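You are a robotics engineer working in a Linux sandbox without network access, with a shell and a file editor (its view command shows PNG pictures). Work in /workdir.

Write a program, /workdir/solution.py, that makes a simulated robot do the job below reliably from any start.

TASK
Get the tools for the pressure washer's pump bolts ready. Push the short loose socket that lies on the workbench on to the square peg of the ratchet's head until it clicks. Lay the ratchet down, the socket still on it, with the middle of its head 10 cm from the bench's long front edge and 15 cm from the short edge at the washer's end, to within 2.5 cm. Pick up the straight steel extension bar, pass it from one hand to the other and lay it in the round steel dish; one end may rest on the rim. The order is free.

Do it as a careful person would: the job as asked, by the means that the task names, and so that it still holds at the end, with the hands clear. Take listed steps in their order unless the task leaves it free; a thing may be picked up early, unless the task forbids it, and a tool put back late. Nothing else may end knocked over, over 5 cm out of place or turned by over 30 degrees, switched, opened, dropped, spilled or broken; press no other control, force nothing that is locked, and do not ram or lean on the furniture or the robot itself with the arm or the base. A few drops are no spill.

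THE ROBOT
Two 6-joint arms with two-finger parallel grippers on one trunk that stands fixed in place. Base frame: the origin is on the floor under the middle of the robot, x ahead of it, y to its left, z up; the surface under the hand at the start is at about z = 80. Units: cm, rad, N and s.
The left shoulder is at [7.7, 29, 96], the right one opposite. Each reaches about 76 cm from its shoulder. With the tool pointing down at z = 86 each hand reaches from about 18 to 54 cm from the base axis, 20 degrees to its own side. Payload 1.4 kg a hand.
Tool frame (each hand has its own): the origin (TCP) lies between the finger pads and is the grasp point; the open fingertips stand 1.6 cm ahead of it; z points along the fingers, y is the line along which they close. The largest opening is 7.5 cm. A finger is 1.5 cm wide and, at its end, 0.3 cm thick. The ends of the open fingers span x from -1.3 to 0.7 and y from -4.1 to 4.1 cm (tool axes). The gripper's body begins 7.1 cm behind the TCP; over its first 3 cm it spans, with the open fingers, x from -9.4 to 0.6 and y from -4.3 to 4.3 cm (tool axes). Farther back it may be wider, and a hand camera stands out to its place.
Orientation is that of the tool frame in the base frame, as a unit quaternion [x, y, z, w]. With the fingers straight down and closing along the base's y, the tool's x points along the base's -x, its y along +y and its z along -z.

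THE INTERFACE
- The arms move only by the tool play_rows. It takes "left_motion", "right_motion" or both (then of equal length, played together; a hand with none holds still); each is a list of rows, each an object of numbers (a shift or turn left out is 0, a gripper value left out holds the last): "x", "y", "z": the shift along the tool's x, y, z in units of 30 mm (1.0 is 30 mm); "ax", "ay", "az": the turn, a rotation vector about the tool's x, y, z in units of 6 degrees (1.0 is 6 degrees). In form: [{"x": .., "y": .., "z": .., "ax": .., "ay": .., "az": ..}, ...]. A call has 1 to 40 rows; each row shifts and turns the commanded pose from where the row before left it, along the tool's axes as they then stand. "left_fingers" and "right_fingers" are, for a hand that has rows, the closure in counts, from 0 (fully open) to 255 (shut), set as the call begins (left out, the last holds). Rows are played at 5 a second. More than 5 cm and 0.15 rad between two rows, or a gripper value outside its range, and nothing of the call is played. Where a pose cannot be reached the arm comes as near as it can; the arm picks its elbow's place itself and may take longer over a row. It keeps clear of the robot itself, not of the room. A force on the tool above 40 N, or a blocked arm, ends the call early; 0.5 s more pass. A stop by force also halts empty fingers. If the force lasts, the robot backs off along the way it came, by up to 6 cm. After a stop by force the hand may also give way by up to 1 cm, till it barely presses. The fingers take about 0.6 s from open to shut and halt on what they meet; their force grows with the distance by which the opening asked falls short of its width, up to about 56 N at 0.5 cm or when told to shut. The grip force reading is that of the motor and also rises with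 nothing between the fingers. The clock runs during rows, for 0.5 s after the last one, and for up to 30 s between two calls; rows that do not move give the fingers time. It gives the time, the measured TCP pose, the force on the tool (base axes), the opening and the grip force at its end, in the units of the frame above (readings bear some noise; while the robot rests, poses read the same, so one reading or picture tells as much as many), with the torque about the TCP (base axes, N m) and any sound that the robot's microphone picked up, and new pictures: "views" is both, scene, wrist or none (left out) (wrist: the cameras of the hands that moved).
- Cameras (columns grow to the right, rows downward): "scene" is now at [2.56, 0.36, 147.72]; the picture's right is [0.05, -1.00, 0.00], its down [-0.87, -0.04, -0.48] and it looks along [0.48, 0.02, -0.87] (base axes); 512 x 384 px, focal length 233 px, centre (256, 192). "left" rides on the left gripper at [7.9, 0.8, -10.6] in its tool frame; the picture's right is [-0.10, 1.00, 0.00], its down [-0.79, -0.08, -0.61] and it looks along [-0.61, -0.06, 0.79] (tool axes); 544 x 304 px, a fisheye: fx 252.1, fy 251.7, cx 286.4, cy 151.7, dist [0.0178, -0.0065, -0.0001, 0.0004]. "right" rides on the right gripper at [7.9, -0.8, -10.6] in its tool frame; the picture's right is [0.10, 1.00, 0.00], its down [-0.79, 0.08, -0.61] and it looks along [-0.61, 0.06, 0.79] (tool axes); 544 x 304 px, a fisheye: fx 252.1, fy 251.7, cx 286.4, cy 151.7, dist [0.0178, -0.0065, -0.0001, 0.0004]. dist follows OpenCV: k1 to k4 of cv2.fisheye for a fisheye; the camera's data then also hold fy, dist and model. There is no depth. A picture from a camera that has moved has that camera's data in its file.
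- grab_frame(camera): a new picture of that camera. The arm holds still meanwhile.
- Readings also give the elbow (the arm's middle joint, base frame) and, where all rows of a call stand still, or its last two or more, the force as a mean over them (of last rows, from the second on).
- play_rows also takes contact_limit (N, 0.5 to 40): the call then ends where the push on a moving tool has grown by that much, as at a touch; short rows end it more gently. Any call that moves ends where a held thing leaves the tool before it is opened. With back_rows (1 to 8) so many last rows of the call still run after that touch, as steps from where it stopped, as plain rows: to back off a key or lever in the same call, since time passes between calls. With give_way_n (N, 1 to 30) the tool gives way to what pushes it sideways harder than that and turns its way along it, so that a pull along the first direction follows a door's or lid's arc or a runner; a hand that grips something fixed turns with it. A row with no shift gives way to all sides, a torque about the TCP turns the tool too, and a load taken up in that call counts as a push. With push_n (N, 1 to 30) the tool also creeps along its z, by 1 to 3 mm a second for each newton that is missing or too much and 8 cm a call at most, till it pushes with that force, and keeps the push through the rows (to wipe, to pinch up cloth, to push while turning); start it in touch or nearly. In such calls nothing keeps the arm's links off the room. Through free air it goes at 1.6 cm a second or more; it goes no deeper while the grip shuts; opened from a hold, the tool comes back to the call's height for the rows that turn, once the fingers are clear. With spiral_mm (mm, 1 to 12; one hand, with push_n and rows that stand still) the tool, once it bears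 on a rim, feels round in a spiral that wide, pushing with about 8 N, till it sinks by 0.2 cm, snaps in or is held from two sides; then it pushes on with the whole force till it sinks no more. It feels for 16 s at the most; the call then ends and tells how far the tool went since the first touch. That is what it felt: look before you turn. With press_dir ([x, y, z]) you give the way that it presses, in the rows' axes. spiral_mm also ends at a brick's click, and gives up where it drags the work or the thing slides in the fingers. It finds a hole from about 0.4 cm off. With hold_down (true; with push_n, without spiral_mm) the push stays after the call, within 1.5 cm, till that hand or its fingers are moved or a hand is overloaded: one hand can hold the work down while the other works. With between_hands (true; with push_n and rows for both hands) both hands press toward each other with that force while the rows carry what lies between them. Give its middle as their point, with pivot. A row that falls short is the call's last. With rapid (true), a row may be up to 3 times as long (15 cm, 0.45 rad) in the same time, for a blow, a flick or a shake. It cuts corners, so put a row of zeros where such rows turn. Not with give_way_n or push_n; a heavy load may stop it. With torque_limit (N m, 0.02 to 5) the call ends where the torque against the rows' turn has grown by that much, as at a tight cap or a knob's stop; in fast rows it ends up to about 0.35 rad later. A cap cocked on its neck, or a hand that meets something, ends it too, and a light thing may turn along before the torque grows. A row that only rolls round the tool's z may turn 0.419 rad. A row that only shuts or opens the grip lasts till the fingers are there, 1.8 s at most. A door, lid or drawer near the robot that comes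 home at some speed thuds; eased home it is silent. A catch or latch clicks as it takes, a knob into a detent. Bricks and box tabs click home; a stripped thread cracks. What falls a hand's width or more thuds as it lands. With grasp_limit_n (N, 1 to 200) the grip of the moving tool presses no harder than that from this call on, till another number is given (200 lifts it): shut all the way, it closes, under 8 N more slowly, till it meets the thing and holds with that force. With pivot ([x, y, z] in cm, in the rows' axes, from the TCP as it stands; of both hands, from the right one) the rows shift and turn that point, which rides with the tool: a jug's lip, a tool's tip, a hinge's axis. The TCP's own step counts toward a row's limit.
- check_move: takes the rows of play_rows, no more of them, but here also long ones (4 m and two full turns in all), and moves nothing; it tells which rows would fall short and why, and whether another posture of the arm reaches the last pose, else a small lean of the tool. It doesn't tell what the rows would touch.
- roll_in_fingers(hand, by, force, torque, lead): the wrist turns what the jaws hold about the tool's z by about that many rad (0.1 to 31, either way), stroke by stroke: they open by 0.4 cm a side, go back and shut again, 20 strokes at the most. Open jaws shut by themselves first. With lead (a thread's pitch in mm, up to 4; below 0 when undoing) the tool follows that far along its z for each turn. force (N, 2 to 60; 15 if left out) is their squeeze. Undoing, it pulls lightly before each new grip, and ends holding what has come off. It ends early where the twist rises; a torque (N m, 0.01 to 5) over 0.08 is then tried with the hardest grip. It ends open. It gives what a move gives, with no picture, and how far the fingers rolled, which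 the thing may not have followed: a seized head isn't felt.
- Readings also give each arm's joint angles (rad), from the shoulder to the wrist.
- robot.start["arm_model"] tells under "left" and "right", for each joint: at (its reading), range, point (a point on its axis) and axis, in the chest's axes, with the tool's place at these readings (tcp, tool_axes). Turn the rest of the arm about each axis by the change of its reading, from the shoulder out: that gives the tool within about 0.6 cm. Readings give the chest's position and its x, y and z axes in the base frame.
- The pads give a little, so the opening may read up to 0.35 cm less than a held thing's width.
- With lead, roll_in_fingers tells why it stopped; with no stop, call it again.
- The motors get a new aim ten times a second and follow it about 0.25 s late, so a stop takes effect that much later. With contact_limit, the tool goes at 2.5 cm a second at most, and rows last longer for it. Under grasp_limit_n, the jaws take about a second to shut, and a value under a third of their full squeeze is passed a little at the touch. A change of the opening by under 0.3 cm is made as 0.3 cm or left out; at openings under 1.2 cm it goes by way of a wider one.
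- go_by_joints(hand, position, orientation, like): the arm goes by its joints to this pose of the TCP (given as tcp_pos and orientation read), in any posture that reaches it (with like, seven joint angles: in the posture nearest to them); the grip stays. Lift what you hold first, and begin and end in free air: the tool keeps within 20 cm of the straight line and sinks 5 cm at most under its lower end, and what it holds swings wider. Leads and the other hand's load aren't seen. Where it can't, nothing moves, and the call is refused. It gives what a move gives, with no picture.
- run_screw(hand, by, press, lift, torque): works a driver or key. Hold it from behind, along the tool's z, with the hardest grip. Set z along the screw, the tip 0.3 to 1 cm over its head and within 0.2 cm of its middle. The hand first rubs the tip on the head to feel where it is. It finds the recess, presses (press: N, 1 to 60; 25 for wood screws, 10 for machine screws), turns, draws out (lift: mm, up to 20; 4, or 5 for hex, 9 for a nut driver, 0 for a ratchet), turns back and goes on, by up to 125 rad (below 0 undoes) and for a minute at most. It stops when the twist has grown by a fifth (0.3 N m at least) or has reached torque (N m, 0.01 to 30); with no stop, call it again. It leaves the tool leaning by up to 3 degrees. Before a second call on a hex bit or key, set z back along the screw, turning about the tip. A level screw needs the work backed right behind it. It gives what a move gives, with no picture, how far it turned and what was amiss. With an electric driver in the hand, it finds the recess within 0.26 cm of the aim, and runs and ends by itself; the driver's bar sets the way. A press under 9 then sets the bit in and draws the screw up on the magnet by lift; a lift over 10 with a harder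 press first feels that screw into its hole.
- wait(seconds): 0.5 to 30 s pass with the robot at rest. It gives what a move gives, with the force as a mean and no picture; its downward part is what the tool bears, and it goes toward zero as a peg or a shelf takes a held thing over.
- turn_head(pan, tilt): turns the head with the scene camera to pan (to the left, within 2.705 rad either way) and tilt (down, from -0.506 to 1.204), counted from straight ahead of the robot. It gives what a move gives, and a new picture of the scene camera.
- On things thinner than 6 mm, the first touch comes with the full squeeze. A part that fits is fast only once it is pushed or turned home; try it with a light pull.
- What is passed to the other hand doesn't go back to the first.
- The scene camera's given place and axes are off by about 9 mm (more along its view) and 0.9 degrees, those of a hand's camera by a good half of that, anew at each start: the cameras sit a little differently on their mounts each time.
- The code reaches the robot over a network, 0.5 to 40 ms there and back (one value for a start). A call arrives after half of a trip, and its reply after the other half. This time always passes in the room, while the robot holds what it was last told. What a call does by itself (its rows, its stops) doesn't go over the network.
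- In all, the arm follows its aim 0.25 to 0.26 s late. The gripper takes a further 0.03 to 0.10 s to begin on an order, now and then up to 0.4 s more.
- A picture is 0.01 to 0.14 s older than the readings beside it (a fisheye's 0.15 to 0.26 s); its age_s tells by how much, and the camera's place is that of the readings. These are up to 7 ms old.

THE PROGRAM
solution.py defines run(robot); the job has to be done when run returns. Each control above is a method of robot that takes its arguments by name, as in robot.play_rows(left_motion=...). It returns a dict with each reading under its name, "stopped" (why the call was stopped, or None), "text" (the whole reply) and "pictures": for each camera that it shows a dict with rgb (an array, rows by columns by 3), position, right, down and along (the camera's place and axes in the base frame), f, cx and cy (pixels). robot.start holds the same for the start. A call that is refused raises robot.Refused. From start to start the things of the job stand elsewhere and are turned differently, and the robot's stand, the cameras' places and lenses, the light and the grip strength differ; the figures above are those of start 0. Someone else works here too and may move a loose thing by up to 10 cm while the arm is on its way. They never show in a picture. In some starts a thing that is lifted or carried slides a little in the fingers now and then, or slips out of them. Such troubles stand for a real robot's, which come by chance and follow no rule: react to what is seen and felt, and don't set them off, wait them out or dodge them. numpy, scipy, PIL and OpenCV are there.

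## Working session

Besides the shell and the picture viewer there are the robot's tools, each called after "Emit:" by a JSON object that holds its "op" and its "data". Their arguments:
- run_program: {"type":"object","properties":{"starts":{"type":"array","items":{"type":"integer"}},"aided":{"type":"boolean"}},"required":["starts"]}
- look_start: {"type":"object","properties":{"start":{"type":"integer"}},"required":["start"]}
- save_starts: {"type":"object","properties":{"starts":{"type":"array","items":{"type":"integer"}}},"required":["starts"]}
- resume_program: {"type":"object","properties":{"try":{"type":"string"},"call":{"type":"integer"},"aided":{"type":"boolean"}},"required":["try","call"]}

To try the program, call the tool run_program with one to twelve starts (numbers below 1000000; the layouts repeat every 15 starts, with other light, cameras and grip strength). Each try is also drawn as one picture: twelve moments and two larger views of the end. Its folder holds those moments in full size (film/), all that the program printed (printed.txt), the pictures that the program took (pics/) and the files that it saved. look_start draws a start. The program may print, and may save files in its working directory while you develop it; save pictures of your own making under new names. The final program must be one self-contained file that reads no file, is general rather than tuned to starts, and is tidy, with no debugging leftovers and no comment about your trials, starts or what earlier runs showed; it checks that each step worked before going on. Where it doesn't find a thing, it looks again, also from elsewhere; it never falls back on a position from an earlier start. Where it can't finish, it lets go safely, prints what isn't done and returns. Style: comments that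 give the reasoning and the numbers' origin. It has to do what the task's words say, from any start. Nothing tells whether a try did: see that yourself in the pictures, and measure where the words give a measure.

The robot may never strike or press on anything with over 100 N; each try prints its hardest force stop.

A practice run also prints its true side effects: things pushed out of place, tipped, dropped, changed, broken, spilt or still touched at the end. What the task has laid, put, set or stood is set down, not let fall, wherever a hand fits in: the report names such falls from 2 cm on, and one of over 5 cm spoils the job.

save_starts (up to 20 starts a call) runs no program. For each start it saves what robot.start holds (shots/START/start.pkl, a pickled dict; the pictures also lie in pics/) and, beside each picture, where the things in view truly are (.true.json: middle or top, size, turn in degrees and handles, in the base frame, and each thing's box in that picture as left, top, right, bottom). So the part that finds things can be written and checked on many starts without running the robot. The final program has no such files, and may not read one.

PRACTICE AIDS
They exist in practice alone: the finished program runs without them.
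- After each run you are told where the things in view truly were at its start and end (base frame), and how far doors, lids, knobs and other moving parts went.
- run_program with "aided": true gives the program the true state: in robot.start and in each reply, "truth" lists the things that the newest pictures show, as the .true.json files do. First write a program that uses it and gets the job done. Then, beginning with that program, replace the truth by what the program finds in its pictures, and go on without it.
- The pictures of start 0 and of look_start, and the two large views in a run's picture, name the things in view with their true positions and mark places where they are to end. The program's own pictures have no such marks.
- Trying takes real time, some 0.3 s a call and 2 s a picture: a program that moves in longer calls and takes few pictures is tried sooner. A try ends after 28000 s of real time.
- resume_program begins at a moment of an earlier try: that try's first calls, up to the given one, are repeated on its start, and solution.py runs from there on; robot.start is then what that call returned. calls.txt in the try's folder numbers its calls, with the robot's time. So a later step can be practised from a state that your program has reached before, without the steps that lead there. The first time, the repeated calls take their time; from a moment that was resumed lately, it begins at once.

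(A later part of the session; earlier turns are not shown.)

View /tmp/m0.png

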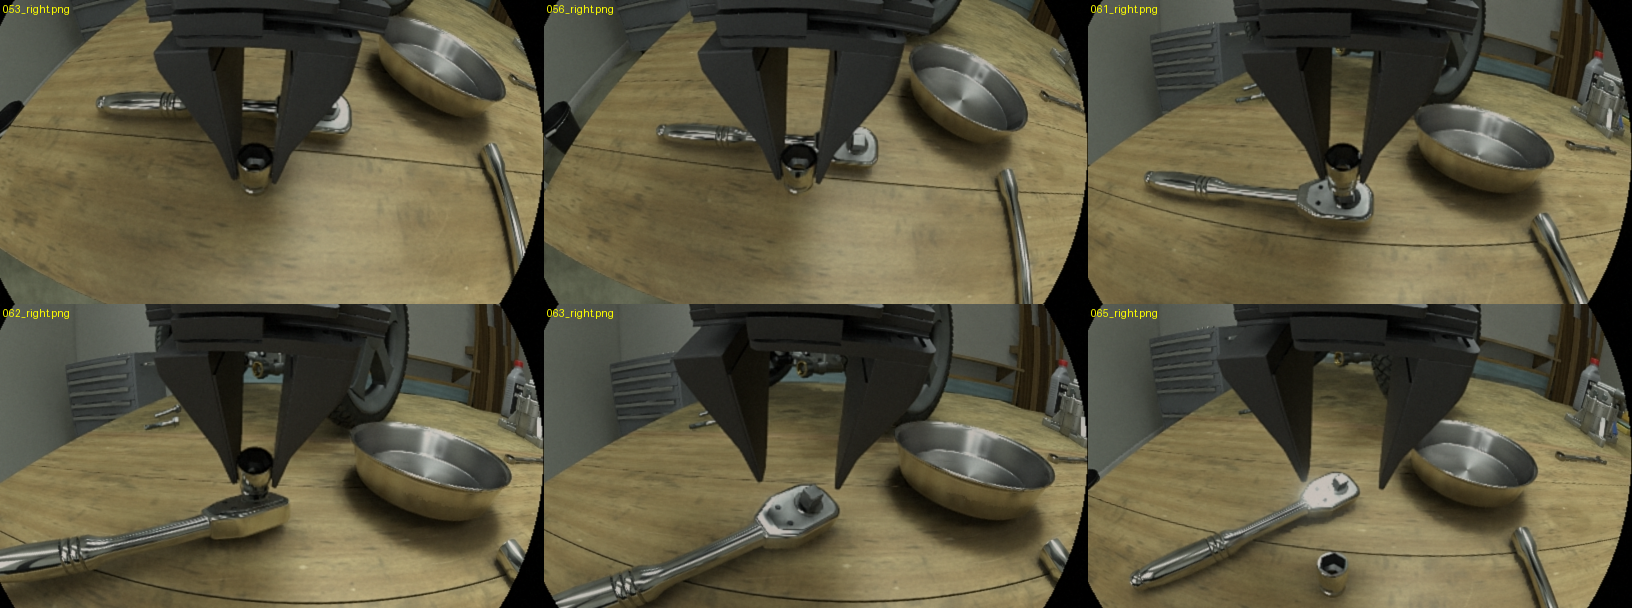

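```bash
cd /workdir; ls -la . src dev runs; cat solution.py; cat src/a_geometry.py
```

```text
.:
total 36
drwxr-xr-x  8 agent agent 4096 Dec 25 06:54 .
drwxr-xr-x 22 root  root  4096 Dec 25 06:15 ..
drwxr-xr-x  3 agent agent 4096 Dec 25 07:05 dev
drwxr-xr-x  2 agent agent 4096 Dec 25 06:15 pics
drwxr-xr-x 12 agent agent 4096 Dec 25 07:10 runs
drwxr-xr-x 17 agent agent 4096 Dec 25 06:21 shots
-rw-r--r--  1 agent agent 1604 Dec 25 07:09 solution.py
drwxr-xr-x  2 agent agent 4096 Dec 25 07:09 src
drwxr-xr-x  3 agent agent 4096 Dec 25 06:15 start0

dev:
total 92
drwxr-xr-x 3 agent agent  4096 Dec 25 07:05 .
drwxr-xr-x 8 agent agent  4096 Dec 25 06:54 ..
drwxr-xr-x 2 agent agent  4096 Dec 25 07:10 __pycache__
-rwxr-xr-x 1 agent agent    62 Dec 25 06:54 build.sh
-rw-r--r-- 1 agent agent  1697 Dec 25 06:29 cam.py
-rw-r--r-- 1 agent agent  1900 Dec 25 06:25 kin.py
-rw-r--r-- 1 agent agent  2555 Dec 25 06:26 lib.py
-rw-r--r-- 1 agent agent   772 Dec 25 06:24 mont.py
-rw-r--r-- 1 agent agent  1488 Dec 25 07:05 off.py
-rw-r--r-- 1 agent agent  1689 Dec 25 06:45 offba.py
-rw-r--r-- 1 agent agent  4270 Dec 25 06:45 reg.py
-rw-r--r-- 1 agent agent 40558 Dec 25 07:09 sol.py
-rw-r--r-- 1 agent agent  1817 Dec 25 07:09 wrap.py

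runs:
total 48
drwxr-xr-x 12 agent agent 4096 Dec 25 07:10 .
drwxr-xr-x  8 agent agent 4096 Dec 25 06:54 ..
drwxr-xr-x  4 agent agent 4096 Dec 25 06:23 002_start0
drwxr-xr-x  4 agent agent 4096 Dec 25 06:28 003_start6
drwxr-xr-x  4 agent agent 4096 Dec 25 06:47 004_start0
drwxr-xr-x  4 agent agent 4096 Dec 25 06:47 004_start6
drwxr-xr-x  4 agent agent 4096 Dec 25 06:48 004_start8
drwxr-xr-x  4 agent agent 4096 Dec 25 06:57 005_start0
drwxr-xr-x  4 agent agent 4096 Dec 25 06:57 005_start3
drwxr-xr-x  4 agent agent 4096 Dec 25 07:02 006_start6
drwxr-xr-x  4 agent agent 4096 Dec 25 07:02 006_start8
drwxr-xr-x  4 agent agent 4096 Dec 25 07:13 007_start8

src:
total 56
drwxr-xr-x 2 agent agent  4096 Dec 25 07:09 .
drwxr-xr-x 8 agent agent  4096 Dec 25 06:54 ..
-rw-r--r-- 1 agent agent  6260 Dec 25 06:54 a_geometry.py
-rw-r--r-- 1 agent agent 19870 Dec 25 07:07 b_survey.py
-rw-r--r-- 1 agent agent  8503 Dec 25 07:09 c_things.py
-rw-r--r-- 1 agent agent  5925 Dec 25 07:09 d_motion.py
import sys; sys.path.insert(0,'/workdir/dev')
from sol import *
from wrap import *
def main(robot):
    b=Body(robot); b.calibrate(); s=b.survey; h='right'; arm=b.arms[h]
    rat,_=search(RATCHET,s.views,s.bench); sock,_=search(SOCKET,s.views,s.bench); print(rat.p,sock.p)
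    H=HEAD.resting(rat,23); vs=[]
    for loc,lean in [((2,0,5),(30,15,15)),((0,0,4),(0,30,0))]:
        R=b.lean(h,*lean); P=Pose(H.p-R@np.array(loc),R); b.move(h,P); vs.append(b.look(h))
    H,sc=HEAD.fit(H,vs,[.1,.1,.1,0,2]); print('head',H.p,sc)
    R=b.lean(h,0,0); G=Pose(sock.p+2.45*UP,R)
    b.move(h,G.shifted(5*UP)); v=b.look(h)
    sock,sc=refine(SOCKET,[v],s.bench,sock); print(sock.p,sc); G=Pose(sock.p+2.45*UP,R)
    b.fingers(h,4.0); b.move(h,G.shifted(0.2*UP),pace=1.0); print(b.settle(h,G)); show(b,h)
    b.fingers(h,0,rows=5,views='wrist'); show(b,h)
    inhand=arm.pose.inverse()@Pose(sock.p,arm.pose.R); print('inhand',inhand.p)
    b.move(h,G.shifted(5*UP),pace=1.0); b.look(h); show(b,h)
    Ri=axes_from(-H.R[:,2],-H.R[:,0])
    def at(z): return Pose(H.at([0,0,z]),Ri)@inhand.inverse()
    b.move(h,at(4)); b.move(h,at(HEAD.PEG_TOP+0.5),pace=0.7); print(b.settle(h,at(HEAD.PEG_TOP+0.4),0.07)); v=b.look(h); show(b,h)
    print('socket in head',H.local((arm.pose@inhand).p), 'by view',H.local((v.tool@inhand).p))
    save('a',b,H=H,inhand=inhand)
    b.rest(h,5,push_n=20,spiral_mm=4,views='both'); show(b,h); print('socket in head',H.local((arm.pose@inhand).p))
    b.arms[h].aim=arm.read
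    b.fingers(h,4.0,views='wrist'); b.move(h,at(5),pace=1); b.look(h); show(b,h)
def run(robot): wrapped(main,robot)
import cv2
import numpy as np
from scipy.optimize import least_squares
from scipy.spatial.transform import Rotation

BENCH_Z = 80.0          # height of the bench top, from the robot's description
UP = np.array([0.0, 0.0, 1.0])
FINGERS_DOWN = np.diag([-1.0, 1.0, -1.0])
FULL_GAP = 7.5
HANDS = ("left", "right")
SIDE = {"left": 1.0, "right": -1.0}     # sign of y on each arm's own side


class Setback(Exception):
    """A step did not work out; whoever can try it another way catches this."""


# ---------------------------------------------------------------- geometry

def unit(v):
    v = np.asarray(v, float)
    return v / np.linalg.norm(v, axis=-1, keepdims=True)


def turn(vector):
    """Rotation matrix of a rotation vector (rad)."""
    angle = np.linalg.norm(vector)
    if angle < 1e-12:
        return np.eye(3)
    x, y, z = np.asarray(vector) / angle
    k = np.array([[0, -z, y], [z, 0, -x], [-y, x, 0]])
    return np.eye(3) + np.sin(angle) * k + (1 - np.cos(angle)) * k @ k


def about(axis, degrees):
    return turn(unit(axis) * np.radians(degrees))


def turn_vector(matrix):
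    return Rotation.from_matrix(matrix).as_rotvec()


def level(degrees):
    """Level unit vector, counted from the base's x toward its y."""
    return np.array([np.cos(np.radians(degrees)), np.sin(np.radians(degrees)), 0.0])


def heading(v):
    return np.degrees(np.arctan2(v[1], v[0]))


def angle_between(a, b):
    return np.degrees(np.arccos(np.clip(unit(a) @ unit(b), -1, 1)))


class Pose:
    """A place p and axes R (as columns)."""

    def __init__(self, p, R=np.eye(3)):
        self.p, self.R = np.array(p, float), np.array(R, float)

    def __matmul__(self, other):
        return Pose(self.p + self.R @ other.p, self.R @ other.R)

    def inverse(self):
        return Pose(-self.R.T @ self.p, self.R.T)

    def at(self, points):
        return self.p + np.asarray(points, float) @ self.R.T

    def local(self, points):
        return (np.asarray(points, float) - self.p) @ self.R

    def shifted(self, by):
        return Pose(self.p + by, self.R)

    def nudged(self, step):
        """Shifted by step[:3] and turned about its own place by step[3:], in base axes."""
        return Pose(self.p + step[:3], turn(step[3:]) @ self.R)

    def step_to(self, other):
        return np.r_[other.p - self.p, turn_vector(other.R @ self.R.T)]


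def axes_from(z, y):
    """Right-handed axes with this z, and y as near to the given one as can be."""
    z = unit(z)
    y = unit(y - z * (np.asarray(y) @ z))
    return np.column_stack([np.cross(y, z), y, z])


# ---------------------------------------------------------------- arms

class Arm:
    """Kinematics of one arm. The links stand at the read angles plus `offsets`, and the
    camera sits `mount` away from where it is told to be; Survey estimates both."""

    JOINTS = [0, 1, 3, 4, 5, 6]     # the third of the seven readings is a dummy

    def __init__(self, name, start):
        model = start["arm_model"][name]
        chest = Pose(start["chest position"], np.array(start["chest axes"]).T)
        self.name = name
        self.home = np.array(model["at"])[self.JOINTS]
        self.limits = np.array(model["range"])[self.JOINTS]
        self.points = chest.at(np.array(model["point"])[self.JOINTS])
        self.axes = unit(np.array(model["axis"])[self.JOINTS] @ chest.R.T)
        tool_axes = Rotation.from_matrix(chest.R @ np.array(model["tool_axes"]).T).as_matrix()
        self.tool = Pose(chest.at(model["tcp"]), tool_axes)
        self.offsets = np.zeros(6)
        self.mount = np.zeros(6)
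        self.take(start)
        self.aim = self.read        # the commanded pose, which the rows count from

    def take(self, reply):
        name = self.name
        self.q = np.array(reply[name + "_joint angles"])[self.JOINTS]
        self.read = Pose(reply[name + "_tcp_pos"],
                         Rotation.from_quat(reply[name + "_orientation"]).as_matrix())
        self.gap = reply[name + "_finger_gap"]
        self.force = np.array(reply[name + "_contact_force"])

    def chain(self, q):
        """Tool pose at these angles, and a point and the direction of each joint's axis."""
        carried, points, axes = Pose(np.zeros(3)), [], []
        for point, axis, angle in zip(self.points, self.axes, q - self.home):
            points.append(carried.at(point))
            axes.append(carried.R @ axis)
            R = turn(axis * angle)
            carried = carried @ Pose(point - R @ point, R)
        return carried @ self.tool, np.array(points), np.array(axes)

    def correction(self, q):
        """The rigid motion that takes what is read at angles q to where it truly is."""
        return self.chain(q + self.offsets)[0] @ self.chain(q)[0].inverse()

    @property
    def pose(self):
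        return self.correction(self.q) @ self.read

    def solve(self, pose, seed=None):
        """Angles to be read when the tool truly has this pose; None if out of reach."""
        q = (self.q if seed is None else seed).copy()
        low, high = self.limits[:, 0] + 0.02, self.limits[:, 1] - 0.02
        weights = np.array([1, 1, 1, 20, 20, 20])   # a turn counts as over a hand's length
        for _ in range(40):
            now, points, axes = self.chain(q + self.offsets)
            miss = now.step_to(pose) * weights
            if np.linalg.norm(miss) < 0.005:
                return q
            jac = np.vstack([np.cross(axes, now.p - points).T, axes.T]) * weights[:, None]
            step = np.linalg.solve(jac.T @ jac + 0.3 * np.eye(6), jac.T @ miss)
            q, before = np.clip(q + step / max(1, np.abs(step).max() / 0.4), low, high), q
            if np.abs(q - before).max() < 1e-5:
                break
        return None

    def ease(self, pose):
        """How far (rad) the posture for this pose keeps from the joints' ends; -1 if out of reach."""
        q = self.solve(pose, self.home)
        if q is None:
            return -1.0
        room = np.minimum(q - self.limits[:, 0], self.limits[:, 1] - q)
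        room[2] = (q[2] - 0.45) / 2     # the elbow: near straight, the arm is soft and inexact
        room[3] *= 2                    # the wrist's pitch works near its end in all downward poses
        return room.min()
```

```bash
cd /workdir; cat src/b_survey.py
```

```text
# ---------------------------------------------------------------- pictures

def blur(image, sigma):
    return cv2.GaussianBlur(image.astype(np.float32), (0, 0), sigma)


def sample(image, pixels, border=0.0):
    """Bilinear values of a float image at pixels (..., 2)."""
    flat = np.asarray(pixels, np.float32).reshape(-1, 2)
    rows = -(-len(flat) // 1024)        # OpenCV's maps must stay under 32768 on a side
    grid = np.zeros((rows * 1024, 2), np.float32)
    grid[:len(flat)] = flat
    values = cv2.remap(image, grid.reshape(rows, 1024, 2), None, cv2.INTER_LINEAR,
                       borderValue=border)
    return values.reshape((-1,) + image.shape[2:])[:len(flat)].reshape(
        np.shape(pixels)[:-1] + image.shape[2:])


class Grid:
    """A level raster over the bench; rows run along x, columns along y."""

    def __init__(self, x0, x1, y0, y1, cell):
        self.origin, self.cell = np.array([x0, y0], float), cell
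        rows, columns = np.mgrid[:round((x1 - x0) / cell), :round((y1 - y0) / cell)]
        self.points = self.place(np.stack([rows, columns], -1))
        self.shape = rows.shape

    def place(self, cells):
        xy = self.origin + self.cell * np.asarray(cells, float)
        return np.concatenate([xy, np.full(xy.shape[:-1] + (1,), BENCH_Z)], -1)

    def pixels(self, points):
        return ((np.asarray(points)[..., :2] - self.origin) / self.cell)[..., ::-1]


# All that the hands can reach of the bench: finely for its grain, coarsely for searching.
FINE = Grid(18, 74, -48, 42, 0.1)
COARSE = Grid(14, 78, -52, 52, 0.2)


class View:
    """A picture with its lens, its given pose and the best estimate of its true pose."""

    def __init__(self, picture, arm=None):
        self.rgb, self.arm = picture["rgb"], arm
        self.focal = np.array([picture["f"], picture.get("fy", picture["f"])])
        self.centre = np.array([picture["cx"], picture["cy"]])
        self.dist = picture.get("dist")
        axes = np.column_stack([picture["right"], picture["down"], picture["along"]])
        self.given = Pose(picture["position"], Rotation.from_matrix(axes).as_matrix())
        if arm:
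            self.q, self.gap = arm.q, arm.gap
            self.seat = arm.read.inverse() @ self.given     # the camera in the tool frame, as given
        self.pose = self.expected()
        self.grey = np.log(self.rgb.astype(np.float32).mean(2) + 10)
        self.grains, self.softened = {}, {}
        self.tied = 0
        self.find_wood()

    def expected(self):
        if not self.arm:
            return self.given
        return self.arm.correction(self.q) @ self.given @ self.seat.inverse() @ self.mounted()

    def mounted(self):
        """The camera's true pose in the tool frame."""
        return self.seat.nudged(self.arm.mount)

    @property
    def tool(self):
        """Where the tool was, going by this picture."""
        return self.pose @ self.mounted().inverse()

    def bend(self, angle):
        return 1 + np.polyval(np.r_[self.dist[::-1], 0], angle * angle)

    def image_of(self, v):
        """Pixels of points given in the camera's own axes."""
        if self.dist is None:
            return v[..., :2] / np.maximum(v[..., 2:], 1e-6) * self.focal + self.centre
        off = np.hypot(v[..., 0], v[..., 1]) + 1e-9
        angle = np.minimum(np.arctan2(off, v[..., 2]), 1.6)
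        return v[..., :2] * (angle * self.bend(angle) / off)[..., None] * self.focal + self.centre

    def project(self, points):
        return self.image_of(self.pose.local(points))

    def soft(self, sigma):
        if sigma not in self.softened:
            self.softened[sigma] = blur(self.grey, sigma)
        return self.softened[sigma]

    def find_wood(self):
        """Wood is the warmest large surface. Its tint shifts with the light, so it is read from
        each picture; the floor lies 0.35 below it on this scale, steel and the fingers 0.55."""
        logs = np.log(blur(self.rgb, 0.8) + 4)
        warmth = 2 * logs[..., 0] - logs[..., 1] - logs[..., 2]
        ahead = sample(warmth, self.project(COARSE.points[100:220:3, 120:380:3]), np.nan)
        ahead = ahead[np.isfinite(ahead)]
        if len(ahead) < 50:
            ahead = warmth.ravel()
        self.tint = warmth - np.median(ahead[ahead > np.percentile(ahead, 85) - 0.25])
        self.wood = (self.tint > -0.22) & (logs[..., 0] > np.log(35))
        # The share of each pixel that is not wood, from red less blue, scaled to be zero on any
        # grey (wood has e^0.42 times the red that grey has). It is linear, so edges stay put.
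        # Steel that mirrors the bench counts as wood: only its upper faces show.
        ratio = np.median((logs[..., 0] - logs[..., 2])[self.wood]) if self.wood.any() else 0.4
        red = blur(self.rgb[..., 0] - np.exp(ratio - 0.42) * self.rgb[..., 2], 0.5)
        around = (blur(red * self.wood, 7) + 0.01 * red.max()) / (blur(self.wood, 7) + 0.02)
        self.steel = np.clip(1.25 - red / np.maximum(0.6 * around, 5), 0, 1).astype(np.float32)
        self.clear = np.ones_like(self.steel)

    def grain(self, coarse, bench):
        """The bench top as seen from straight above, band-passed to leave the grain without
        the shadows: (grain, where it is valid, the pose it was drawn with)."""
        if coarse in self.grains:
            drift = self.grains[coarse][2].step_to(self.pose)
            if np.linalg.norm(drift[:3]) + 25 * np.linalg.norm(drift[3:]) < 0.15:
                return self.grains[coarse]
        grid = COARSE if coarse else FINE
        v = self.pose.local(grid.points).astype(np.float32)
        pixels = self.image_of(v).astype(np.float32)
        wood = cv2.morphologyEx(self.wood.astype(np.uint8), cv2.MORPH_CLOSE, np.ones((3, 3)))
        wood = cv2.erode(wood, np.ones((5, 5)), borderValue=0)
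        footprint = (v * v).sum(-1) / self.focal[0] / (self.pose.p[2] - BENCH_Z)    # cm a pixel
        valid = (cv2.remap(wood, pixels, None, cv2.INTER_NEAREST) * bench.covers(grid.points, 1.2)
                 * (footprint < (2.8 * grid.cell if self.arm else 0.9))).astype(np.float32)
        smooth = blur(self.grey, 0.9 if coarse and self.arm else 0.5)
        grey = cv2.remap(smooth, pixels, None, cv2.INTER_LINEAR) * valid
        band = sum(sign * blur(grey, s) / (blur(valid, s) + 1e-3) for sign, s in ((1, 1), (-1, 4.5)))
        self.grains[coarse] = np.tanh(band * valid / 0.05), valid, self.pose
        return self.grains[coarse]


def match_patches(first, second, half, search, most):
    """Cells of `first` and the cells of `second` that show the same grain, by correlation."""
    size = 2 * half + 1
    usable = (cv2.blur(first[1], (size, size)) > 0.93) & (cv2.blur(second[1], (size, size)) > 0.6)
    cells = np.argwhere(usable[half:-half:half, half:-half:half]) * half + half
    cells = cells[np.unique(np.linspace(0, len(cells) - 1, min(most, len(cells))).astype(int))]
    padded = cv2.copyMakeBorder(second[0], search, search, search, search, cv2.BORDER_CONSTANT)
    pairs = []
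    for r, c in cells:
        score = cv2.matchTemplate(
            padded[r - half:r + half + 1 + 2 * search, c - half:c + half + 1 + 2 * search],
            first[0][r - half:r + half + 1, c - half:c + half + 1], cv2.TM_CCOEFF_NORMED)
        _, best, _, (j, i) = cv2.minMaxLoc(score)
        if best < 0.5 or not (0 < i < 2 * search and 0 < j < 2 * search):
            continue
        n = score[i - 1:i + 2, j - 1:j + 2]     # a paraboloid through the peak gives fractions
        skew = (n[0, 2] + n[2, 0] - n[0, 0] - n[2, 2]) / 4
        curve = np.array([[2 * best - n[0, 1] - n[2, 1], skew], [skew, 2 * best - n[1, 0] - n[1, 2]]])
        if np.linalg.det(curve) > 1e-7:
            part = np.linalg.solve(curve, [(n[2, 1] - n[0, 1]) / 2, (n[1, 2] - n[1, 0]) / 2])
            if np.abs(part).max() < 1:
                pairs.append([r, c, r + i - search + part[0], c + j - search + part[1]])
    pairs = np.array(pairs).reshape(-1, 4)
    if len(pairs) >= 8:
        _, agree = cv2.findHomography(pairs[:, :2].copy(), pairs[:, 2:].copy(), cv2.RANSAC, 1.5)
        if agree is not None and agree.sum() >= max(8, 0.3 * len(pairs)):
            return pairs[agree.ravel() > 0]
    return pairs[:0]


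class Bench:
    """The bench's front left corner (the washer's end) and the way its edges run."""

    def __init__(self, views):
        # Each edge is a step: in tint at the left (floor), in brightness at the front (the
        # bench's darker face and shelf). Edges lower down fall elsewhere in each view.
        def step(image_of, rows):
            total, seen = np.zeros(COARSE.shape), np.zeros(COARSE.shape)
            for view in views:
                flat = sample(image_of(view), view.project(COARSE.points), np.nan)
                wood = sample(view.wood.astype(np.float32), view.project(COARSE.points))
                kernel = np.r_[-np.ones(4), 0, np.ones(4)] / 4
                rise = cv2.filter2D(flat, -1, kernel[:, None] if rows else -kernel[None])
                inside = np.roll(wood, -4, 0) if rows else np.roll(wood, 4, 1)
                known = np.isfinite(rise) & (inside > 0.5)
                total[known] += np.clip(rise[known], -0.4, 0.4)
                seen += known
            return (total / (seen + 0.5)).astype(np.float32)

        fronts, lefts = step(lambda v: v.grey, True), step(lambda v: v.tint, False)
        depths, widths = np.arange(15, 50, 0.1), np.arange(5, 48, 0.1)
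        best = -np.inf
        for yaw in np.arange(-20, 20.1, 0.5):
            deep, wide = level(yaw), level(yaw + 90)
            lines = depths[:, None, None] * deep + np.arange(-35, 15, 0.5)[:, None] * wide
            front = sample(fronts, COARSE.pixels(lines)).mean(1)
            # The top's own edge is the hindmost of the strong steps.
            strong = np.flatnonzero((front > 0.5 * front.max()) & (front > np.roll(front, 1))
                                    & (front >= np.roll(front, -1)))
            depth = depths[strong[-1] if len(strong) else 0]
            lines = widths[:, None, None] * wide + (depth + np.arange(2, 30, 0.5))[:, None] * deep
            left = sample(lefts, COARSE.pixels(lines)).mean(1)
            if front.max() + left.max() > best:
                best = front.max() + left.max()
                self.clarity = min(front.max(), left.max())
                self.frame = Pose(depth * deep + widths[left.argmax()] * wide + BENCH_Z * UP,
                                  about(UP, yaw))

    def place(self, from_front, from_left, height=0.0):
        return self.frame.at([from_front, -from_left, height])

    def covers(self, points, margin):
        inside = self.frame.local(points)
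        return (inside[..., 0] > margin) & (inside[..., 1] < -margin)


class Survey:
    """Puts all pictures into one true frame, and so calibrates the arms.

    The readings are off by degrees, mostly through a fixed offset in each joint. Every picture
    shows the same flat, grained bench top, so matching the grain ties the cameras' poses to
    each other; the fingertips tie each camera to its tool. One least-squares fit gives the
    poses, the joints' offsets and the cameras' seats."""

    # Expected errors (cm, rad), from the robot's description: its "2 to 6 degrees" at the hand
    # come mostly from the wrist. SLACK is what offsets and seat leave unexplained in a picture.
    OFFSETS = np.radians([1.2, 0.8, 1.5, 2.5, 1.5, 2.5])
    MOUNT = np.array([0.4, 0.4, 0.4, 0.008, 0.008, 0.008])
    SCENE = np.array([0.9, 0.9, 0.9, 0.014, 0.014, 0.014])
    SLACK = np.array([0.09, 0.09, 0.09, 0.0035, 0.0035, 0.0035])
    TIP = np.array([0.52, FULL_GAP / 2 + 0.12, 1.55])   # a fingertip's corner nearest the camera

    def __init__(self, arms, scene):
        self.arms, self.scene = list(arms.values()), scene
        self.views = [scene]
        self.ties = {}      # (view, view) -> the rays of both to the same spots, and their weight
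        self.tips = []      # (view, pixels of its two fingertips)
        self.clear = {}     # arm -> pixels that its gripper leaves free: when open, when holding
        self.bench = Bench([scene])

    def tie(self, view, other, search):
        coarse = other is self.scene
        grid = COARSE if coarse else FINE
        first, second = view.grain(coarse, self.bench), other.grain(coarse, self.bench)
        pairs = match_patches(first, second, 14 if coarse else 16, round(search / grid.cell), 70)
        key = self.views.index(view), self.views.index(other)
        self.ties.pop(key, None)
        if len(pairs):
            # A match is good to about half a cell across the grain and a whole one along it.
            self.ties[key] = (first[2].local(grid.place(pairs[:, :2])),
                              second[2].local(grid.place(pairs[:, 2:])),
                              np.array([2.0, 1.0]) / grid.cell)
        return len(pairs)

    def tie_to_neighbours(self, view, count):
        valid = view.grain(False, self.bench)[1][::8, ::8]
        others = [v for v in self.views[1:self.views.index(view)] if v.tied and False in v.grains]
        others.sort(key=lambda v: -(v.grains[False][1][::8, ::8] * valid).sum())
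        view.tied += sum(self.tie(view, other, 0.6) for other in others[:count])

    def calibrate(self, views):
        """Takes in the first pictures, whose poses may be off by up to 5 cm on the bench."""
        self.views += views
        for arm in self.arms:
            own = [v for v in views if v.arm is arm]
            if own:
                self.tips.append((own[0], self.find_tips(own)))
                self.clear[arm] = self.find_gripper(own)
        for view in views:
            view.clear = self.clear[view.arm][0]
        for search in (5.0, 1.6):
            for view in views:
                view.tied = self.tie(view, self.scene, search)
            self.solve(6)
        for view in views:
            self.tie_to_neighbours(view, 4)
        self.solve(4)
        self.bench = Bench([v for v in self.views if v.tied or v is self.scene])

    def add(self, view):
        self.views.append(view)
        view.clear = self.clear[view.arm][int(view.gap < FULL_GAP - 0.2)]
        self.tie_to_neighbours(view, 3)
        if view.tied < 40:
            view.tied += self.tie(view, self.scene, 1.6)
        self.solve(3)

    def find_tips(self, views):
        """The fingers stay put in the pictures while the bright bench moves behind them."""
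        red = np.percentile([v.rgb[..., 0] for v in views], 75, axis=0).astype(np.float32)
        view, found = views[0], []
        for side in (1, -1):
            tip, root = view.image_of(view.seat.local(
                np.array([self.TIP, self.TIP + [-0.3, 0.6, -3.5]]) * [1, side, 1]))
            way = unit(tip - root)
            window = tip + np.stack(np.meshgrid(*[np.arange(-36, 36, 0.25)] * 2), -1)
            values, along = sample(red, window), (window - tip) @ way
            middle = (np.percentile(values[along < -15], 12) + np.median(values[along > 5])) / 2
            _, labels = cv2.connectedComponents((values < middle).astype(np.uint8))
            finger = labels == np.bincount(labels[(along < -18) & (labels > 0)], minlength=1).argmax()
            end = along[finger].max()
            spot = window[finger & (along > end - 3)].mean(0)
            found.append(spot + way * (end - (spot - tip) @ way))
        return np.array(found)

    def find_gripper(self, views):
        """What is never lit wood, from the fingertips' row to the picture's foot, is the gripper."""
        tips = self.tips[-1][1]
        lit = [v.rgb[..., 0] > 0.55 * np.median(v.rgb[..., 0][v.wood]) for v in views]
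        never = ~np.any([v.wood & bright for v, bright in zip(views, lit)], axis=0)
        rows, columns = np.indices(never.shape)
        back = rows - np.interp(columns, *tips[np.argsort(tips[:, 0])].T)
        aside = np.maximum(columns - tips[:, 0].max(), tips[:, 0].min() - columns)
        wedge = (back > -2) & (aside < 6 + back)        # the fingers flare by about 45 degrees
        corners = np.hypot(*(np.stack([columns, rows], -1) - views[0].centre).T).T > 255
        return [1 - cv2.dilate((hidden | corners).astype(np.float32), np.ones((7, 7)))
                for hidden in (wedge & never, wedge)]

    def solve(self, rounds):
        """Gauss-Newton over all views' poses and each arm's offsets and mount."""
        count = len(self.views)
        size = 6 * count + 12 * len(self.arms)
        own = {arm: 6 * count + 12 * k + np.arange(12) for k, arm in enumerate(self.arms)}
        for _ in range(rounds):
            normal, slope = np.zeros((size, size)), np.zeros(size)

            def add(index, jac, miss):
                normal[np.ix_(index, index)] += jac.T @ jac
                slope[index] += jac.T @ miss

            for (i, j), tie in self.ties.items():
                add(np.r_[6 * i:6 * i + 6, 6 * j:6 * j + 6],
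                    *self.tie_terms(self.views[i].pose, self.views[j].pose, *tie))
            add(np.arange(6), np.diag(1 / self.SCENE),
                self.scene.given.step_to(self.scene.pose) / self.SCENE)
            for i, view in enumerate(self.views[1:], 1):
                expected = view.expected()
                tool, points, axes = view.arm.chain(view.q + view.arm.offsets)
                by_joints = np.vstack([np.cross(axes, expected.p - points).T, axes.T])
                jac = np.hstack([np.eye(6), -by_joints, -np.kron(np.eye(2), tool.R)])
                miss = expected.step_to(view.pose) / self.SLACK
                trust = 1 / np.sqrt(1 + miss @ miss / 30) / self.SLACK      # a pressed arm bends
                add(np.r_[6 * i:6 * i + 6, own[view.arm]], jac * trust[:, None],
                    miss * self.SLACK * trust)
            for arm in self.arms:
                spread = np.r_[self.OFFSETS, self.MOUNT]
                add(own[arm], np.diag(1 / spread), np.r_[arm.offsets, arm.mount] / spread)
            for view, pixels in self.tips:
                def miss_at(mount):
                    tips = view.seat.nudged(mount).local([self.TIP, self.TIP * [1, -1, 1]])
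                    return (view.image_of(tips) - pixels).ravel() / 0.5     # half a pixel
                miss = miss_at(view.arm.mount)
                jac = [(miss_at(view.arm.mount + 1e-4 * e) - miss) / 1e-4 for e in np.eye(6)]
                add(own[view.arm][6:], np.array(jac).T, miss)
            step = -np.linalg.solve(normal, slope)
            for i, view in enumerate(self.views):
                view.pose = view.pose.nudged(step[6 * i:6 * i + 6])
            for arm in self.arms:
                arm.offsets = arm.offsets + step[own[arm][:6]]
                arm.mount = arm.mount + step[own[arm][6:]]

    @staticmethod
    def tie_terms(first, second, rays_first, rays_second, weight):
        """How far apart the tied rays meet the bench, and how that changes with the two poses."""
        spots, jacs = [], []
        for pose, rays in ((first, rays_first), (second, rays_second)):
            way = rays @ pose.R.T
            reach = way * (BENCH_Z - pose.p[2]) / way[:, 2:]
            shift = np.concatenate([np.tile(np.eye(2), (len(way), 1, 1)),
                                    -(way[:, :2] / way[:, 2:])[..., None]], -1)
            spots.append((pose.p + reach)[:, :2])
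            jacs.append(np.concatenate([shift, np.cross(reach[:, None], shift)], -1))
        miss = spots[0] - spots[1]
        jac = np.concatenate([jacs[0], -jacs[1]], -1)
        # Taken relative to the cameras' height, else shrinking the whole scene would pay.
        jac[..., [2, 8]] -= (miss / (first.p[2] + second.p[2] - 2 * BENCH_Z))[..., None]
        weight = weight / np.sqrt(1 + ((miss * weight) ** 2).sum(1, keepdims=True) / 2)
        return (jac * weight[..., None]).reshape(-1, 12), (miss * weight).ravel()
```

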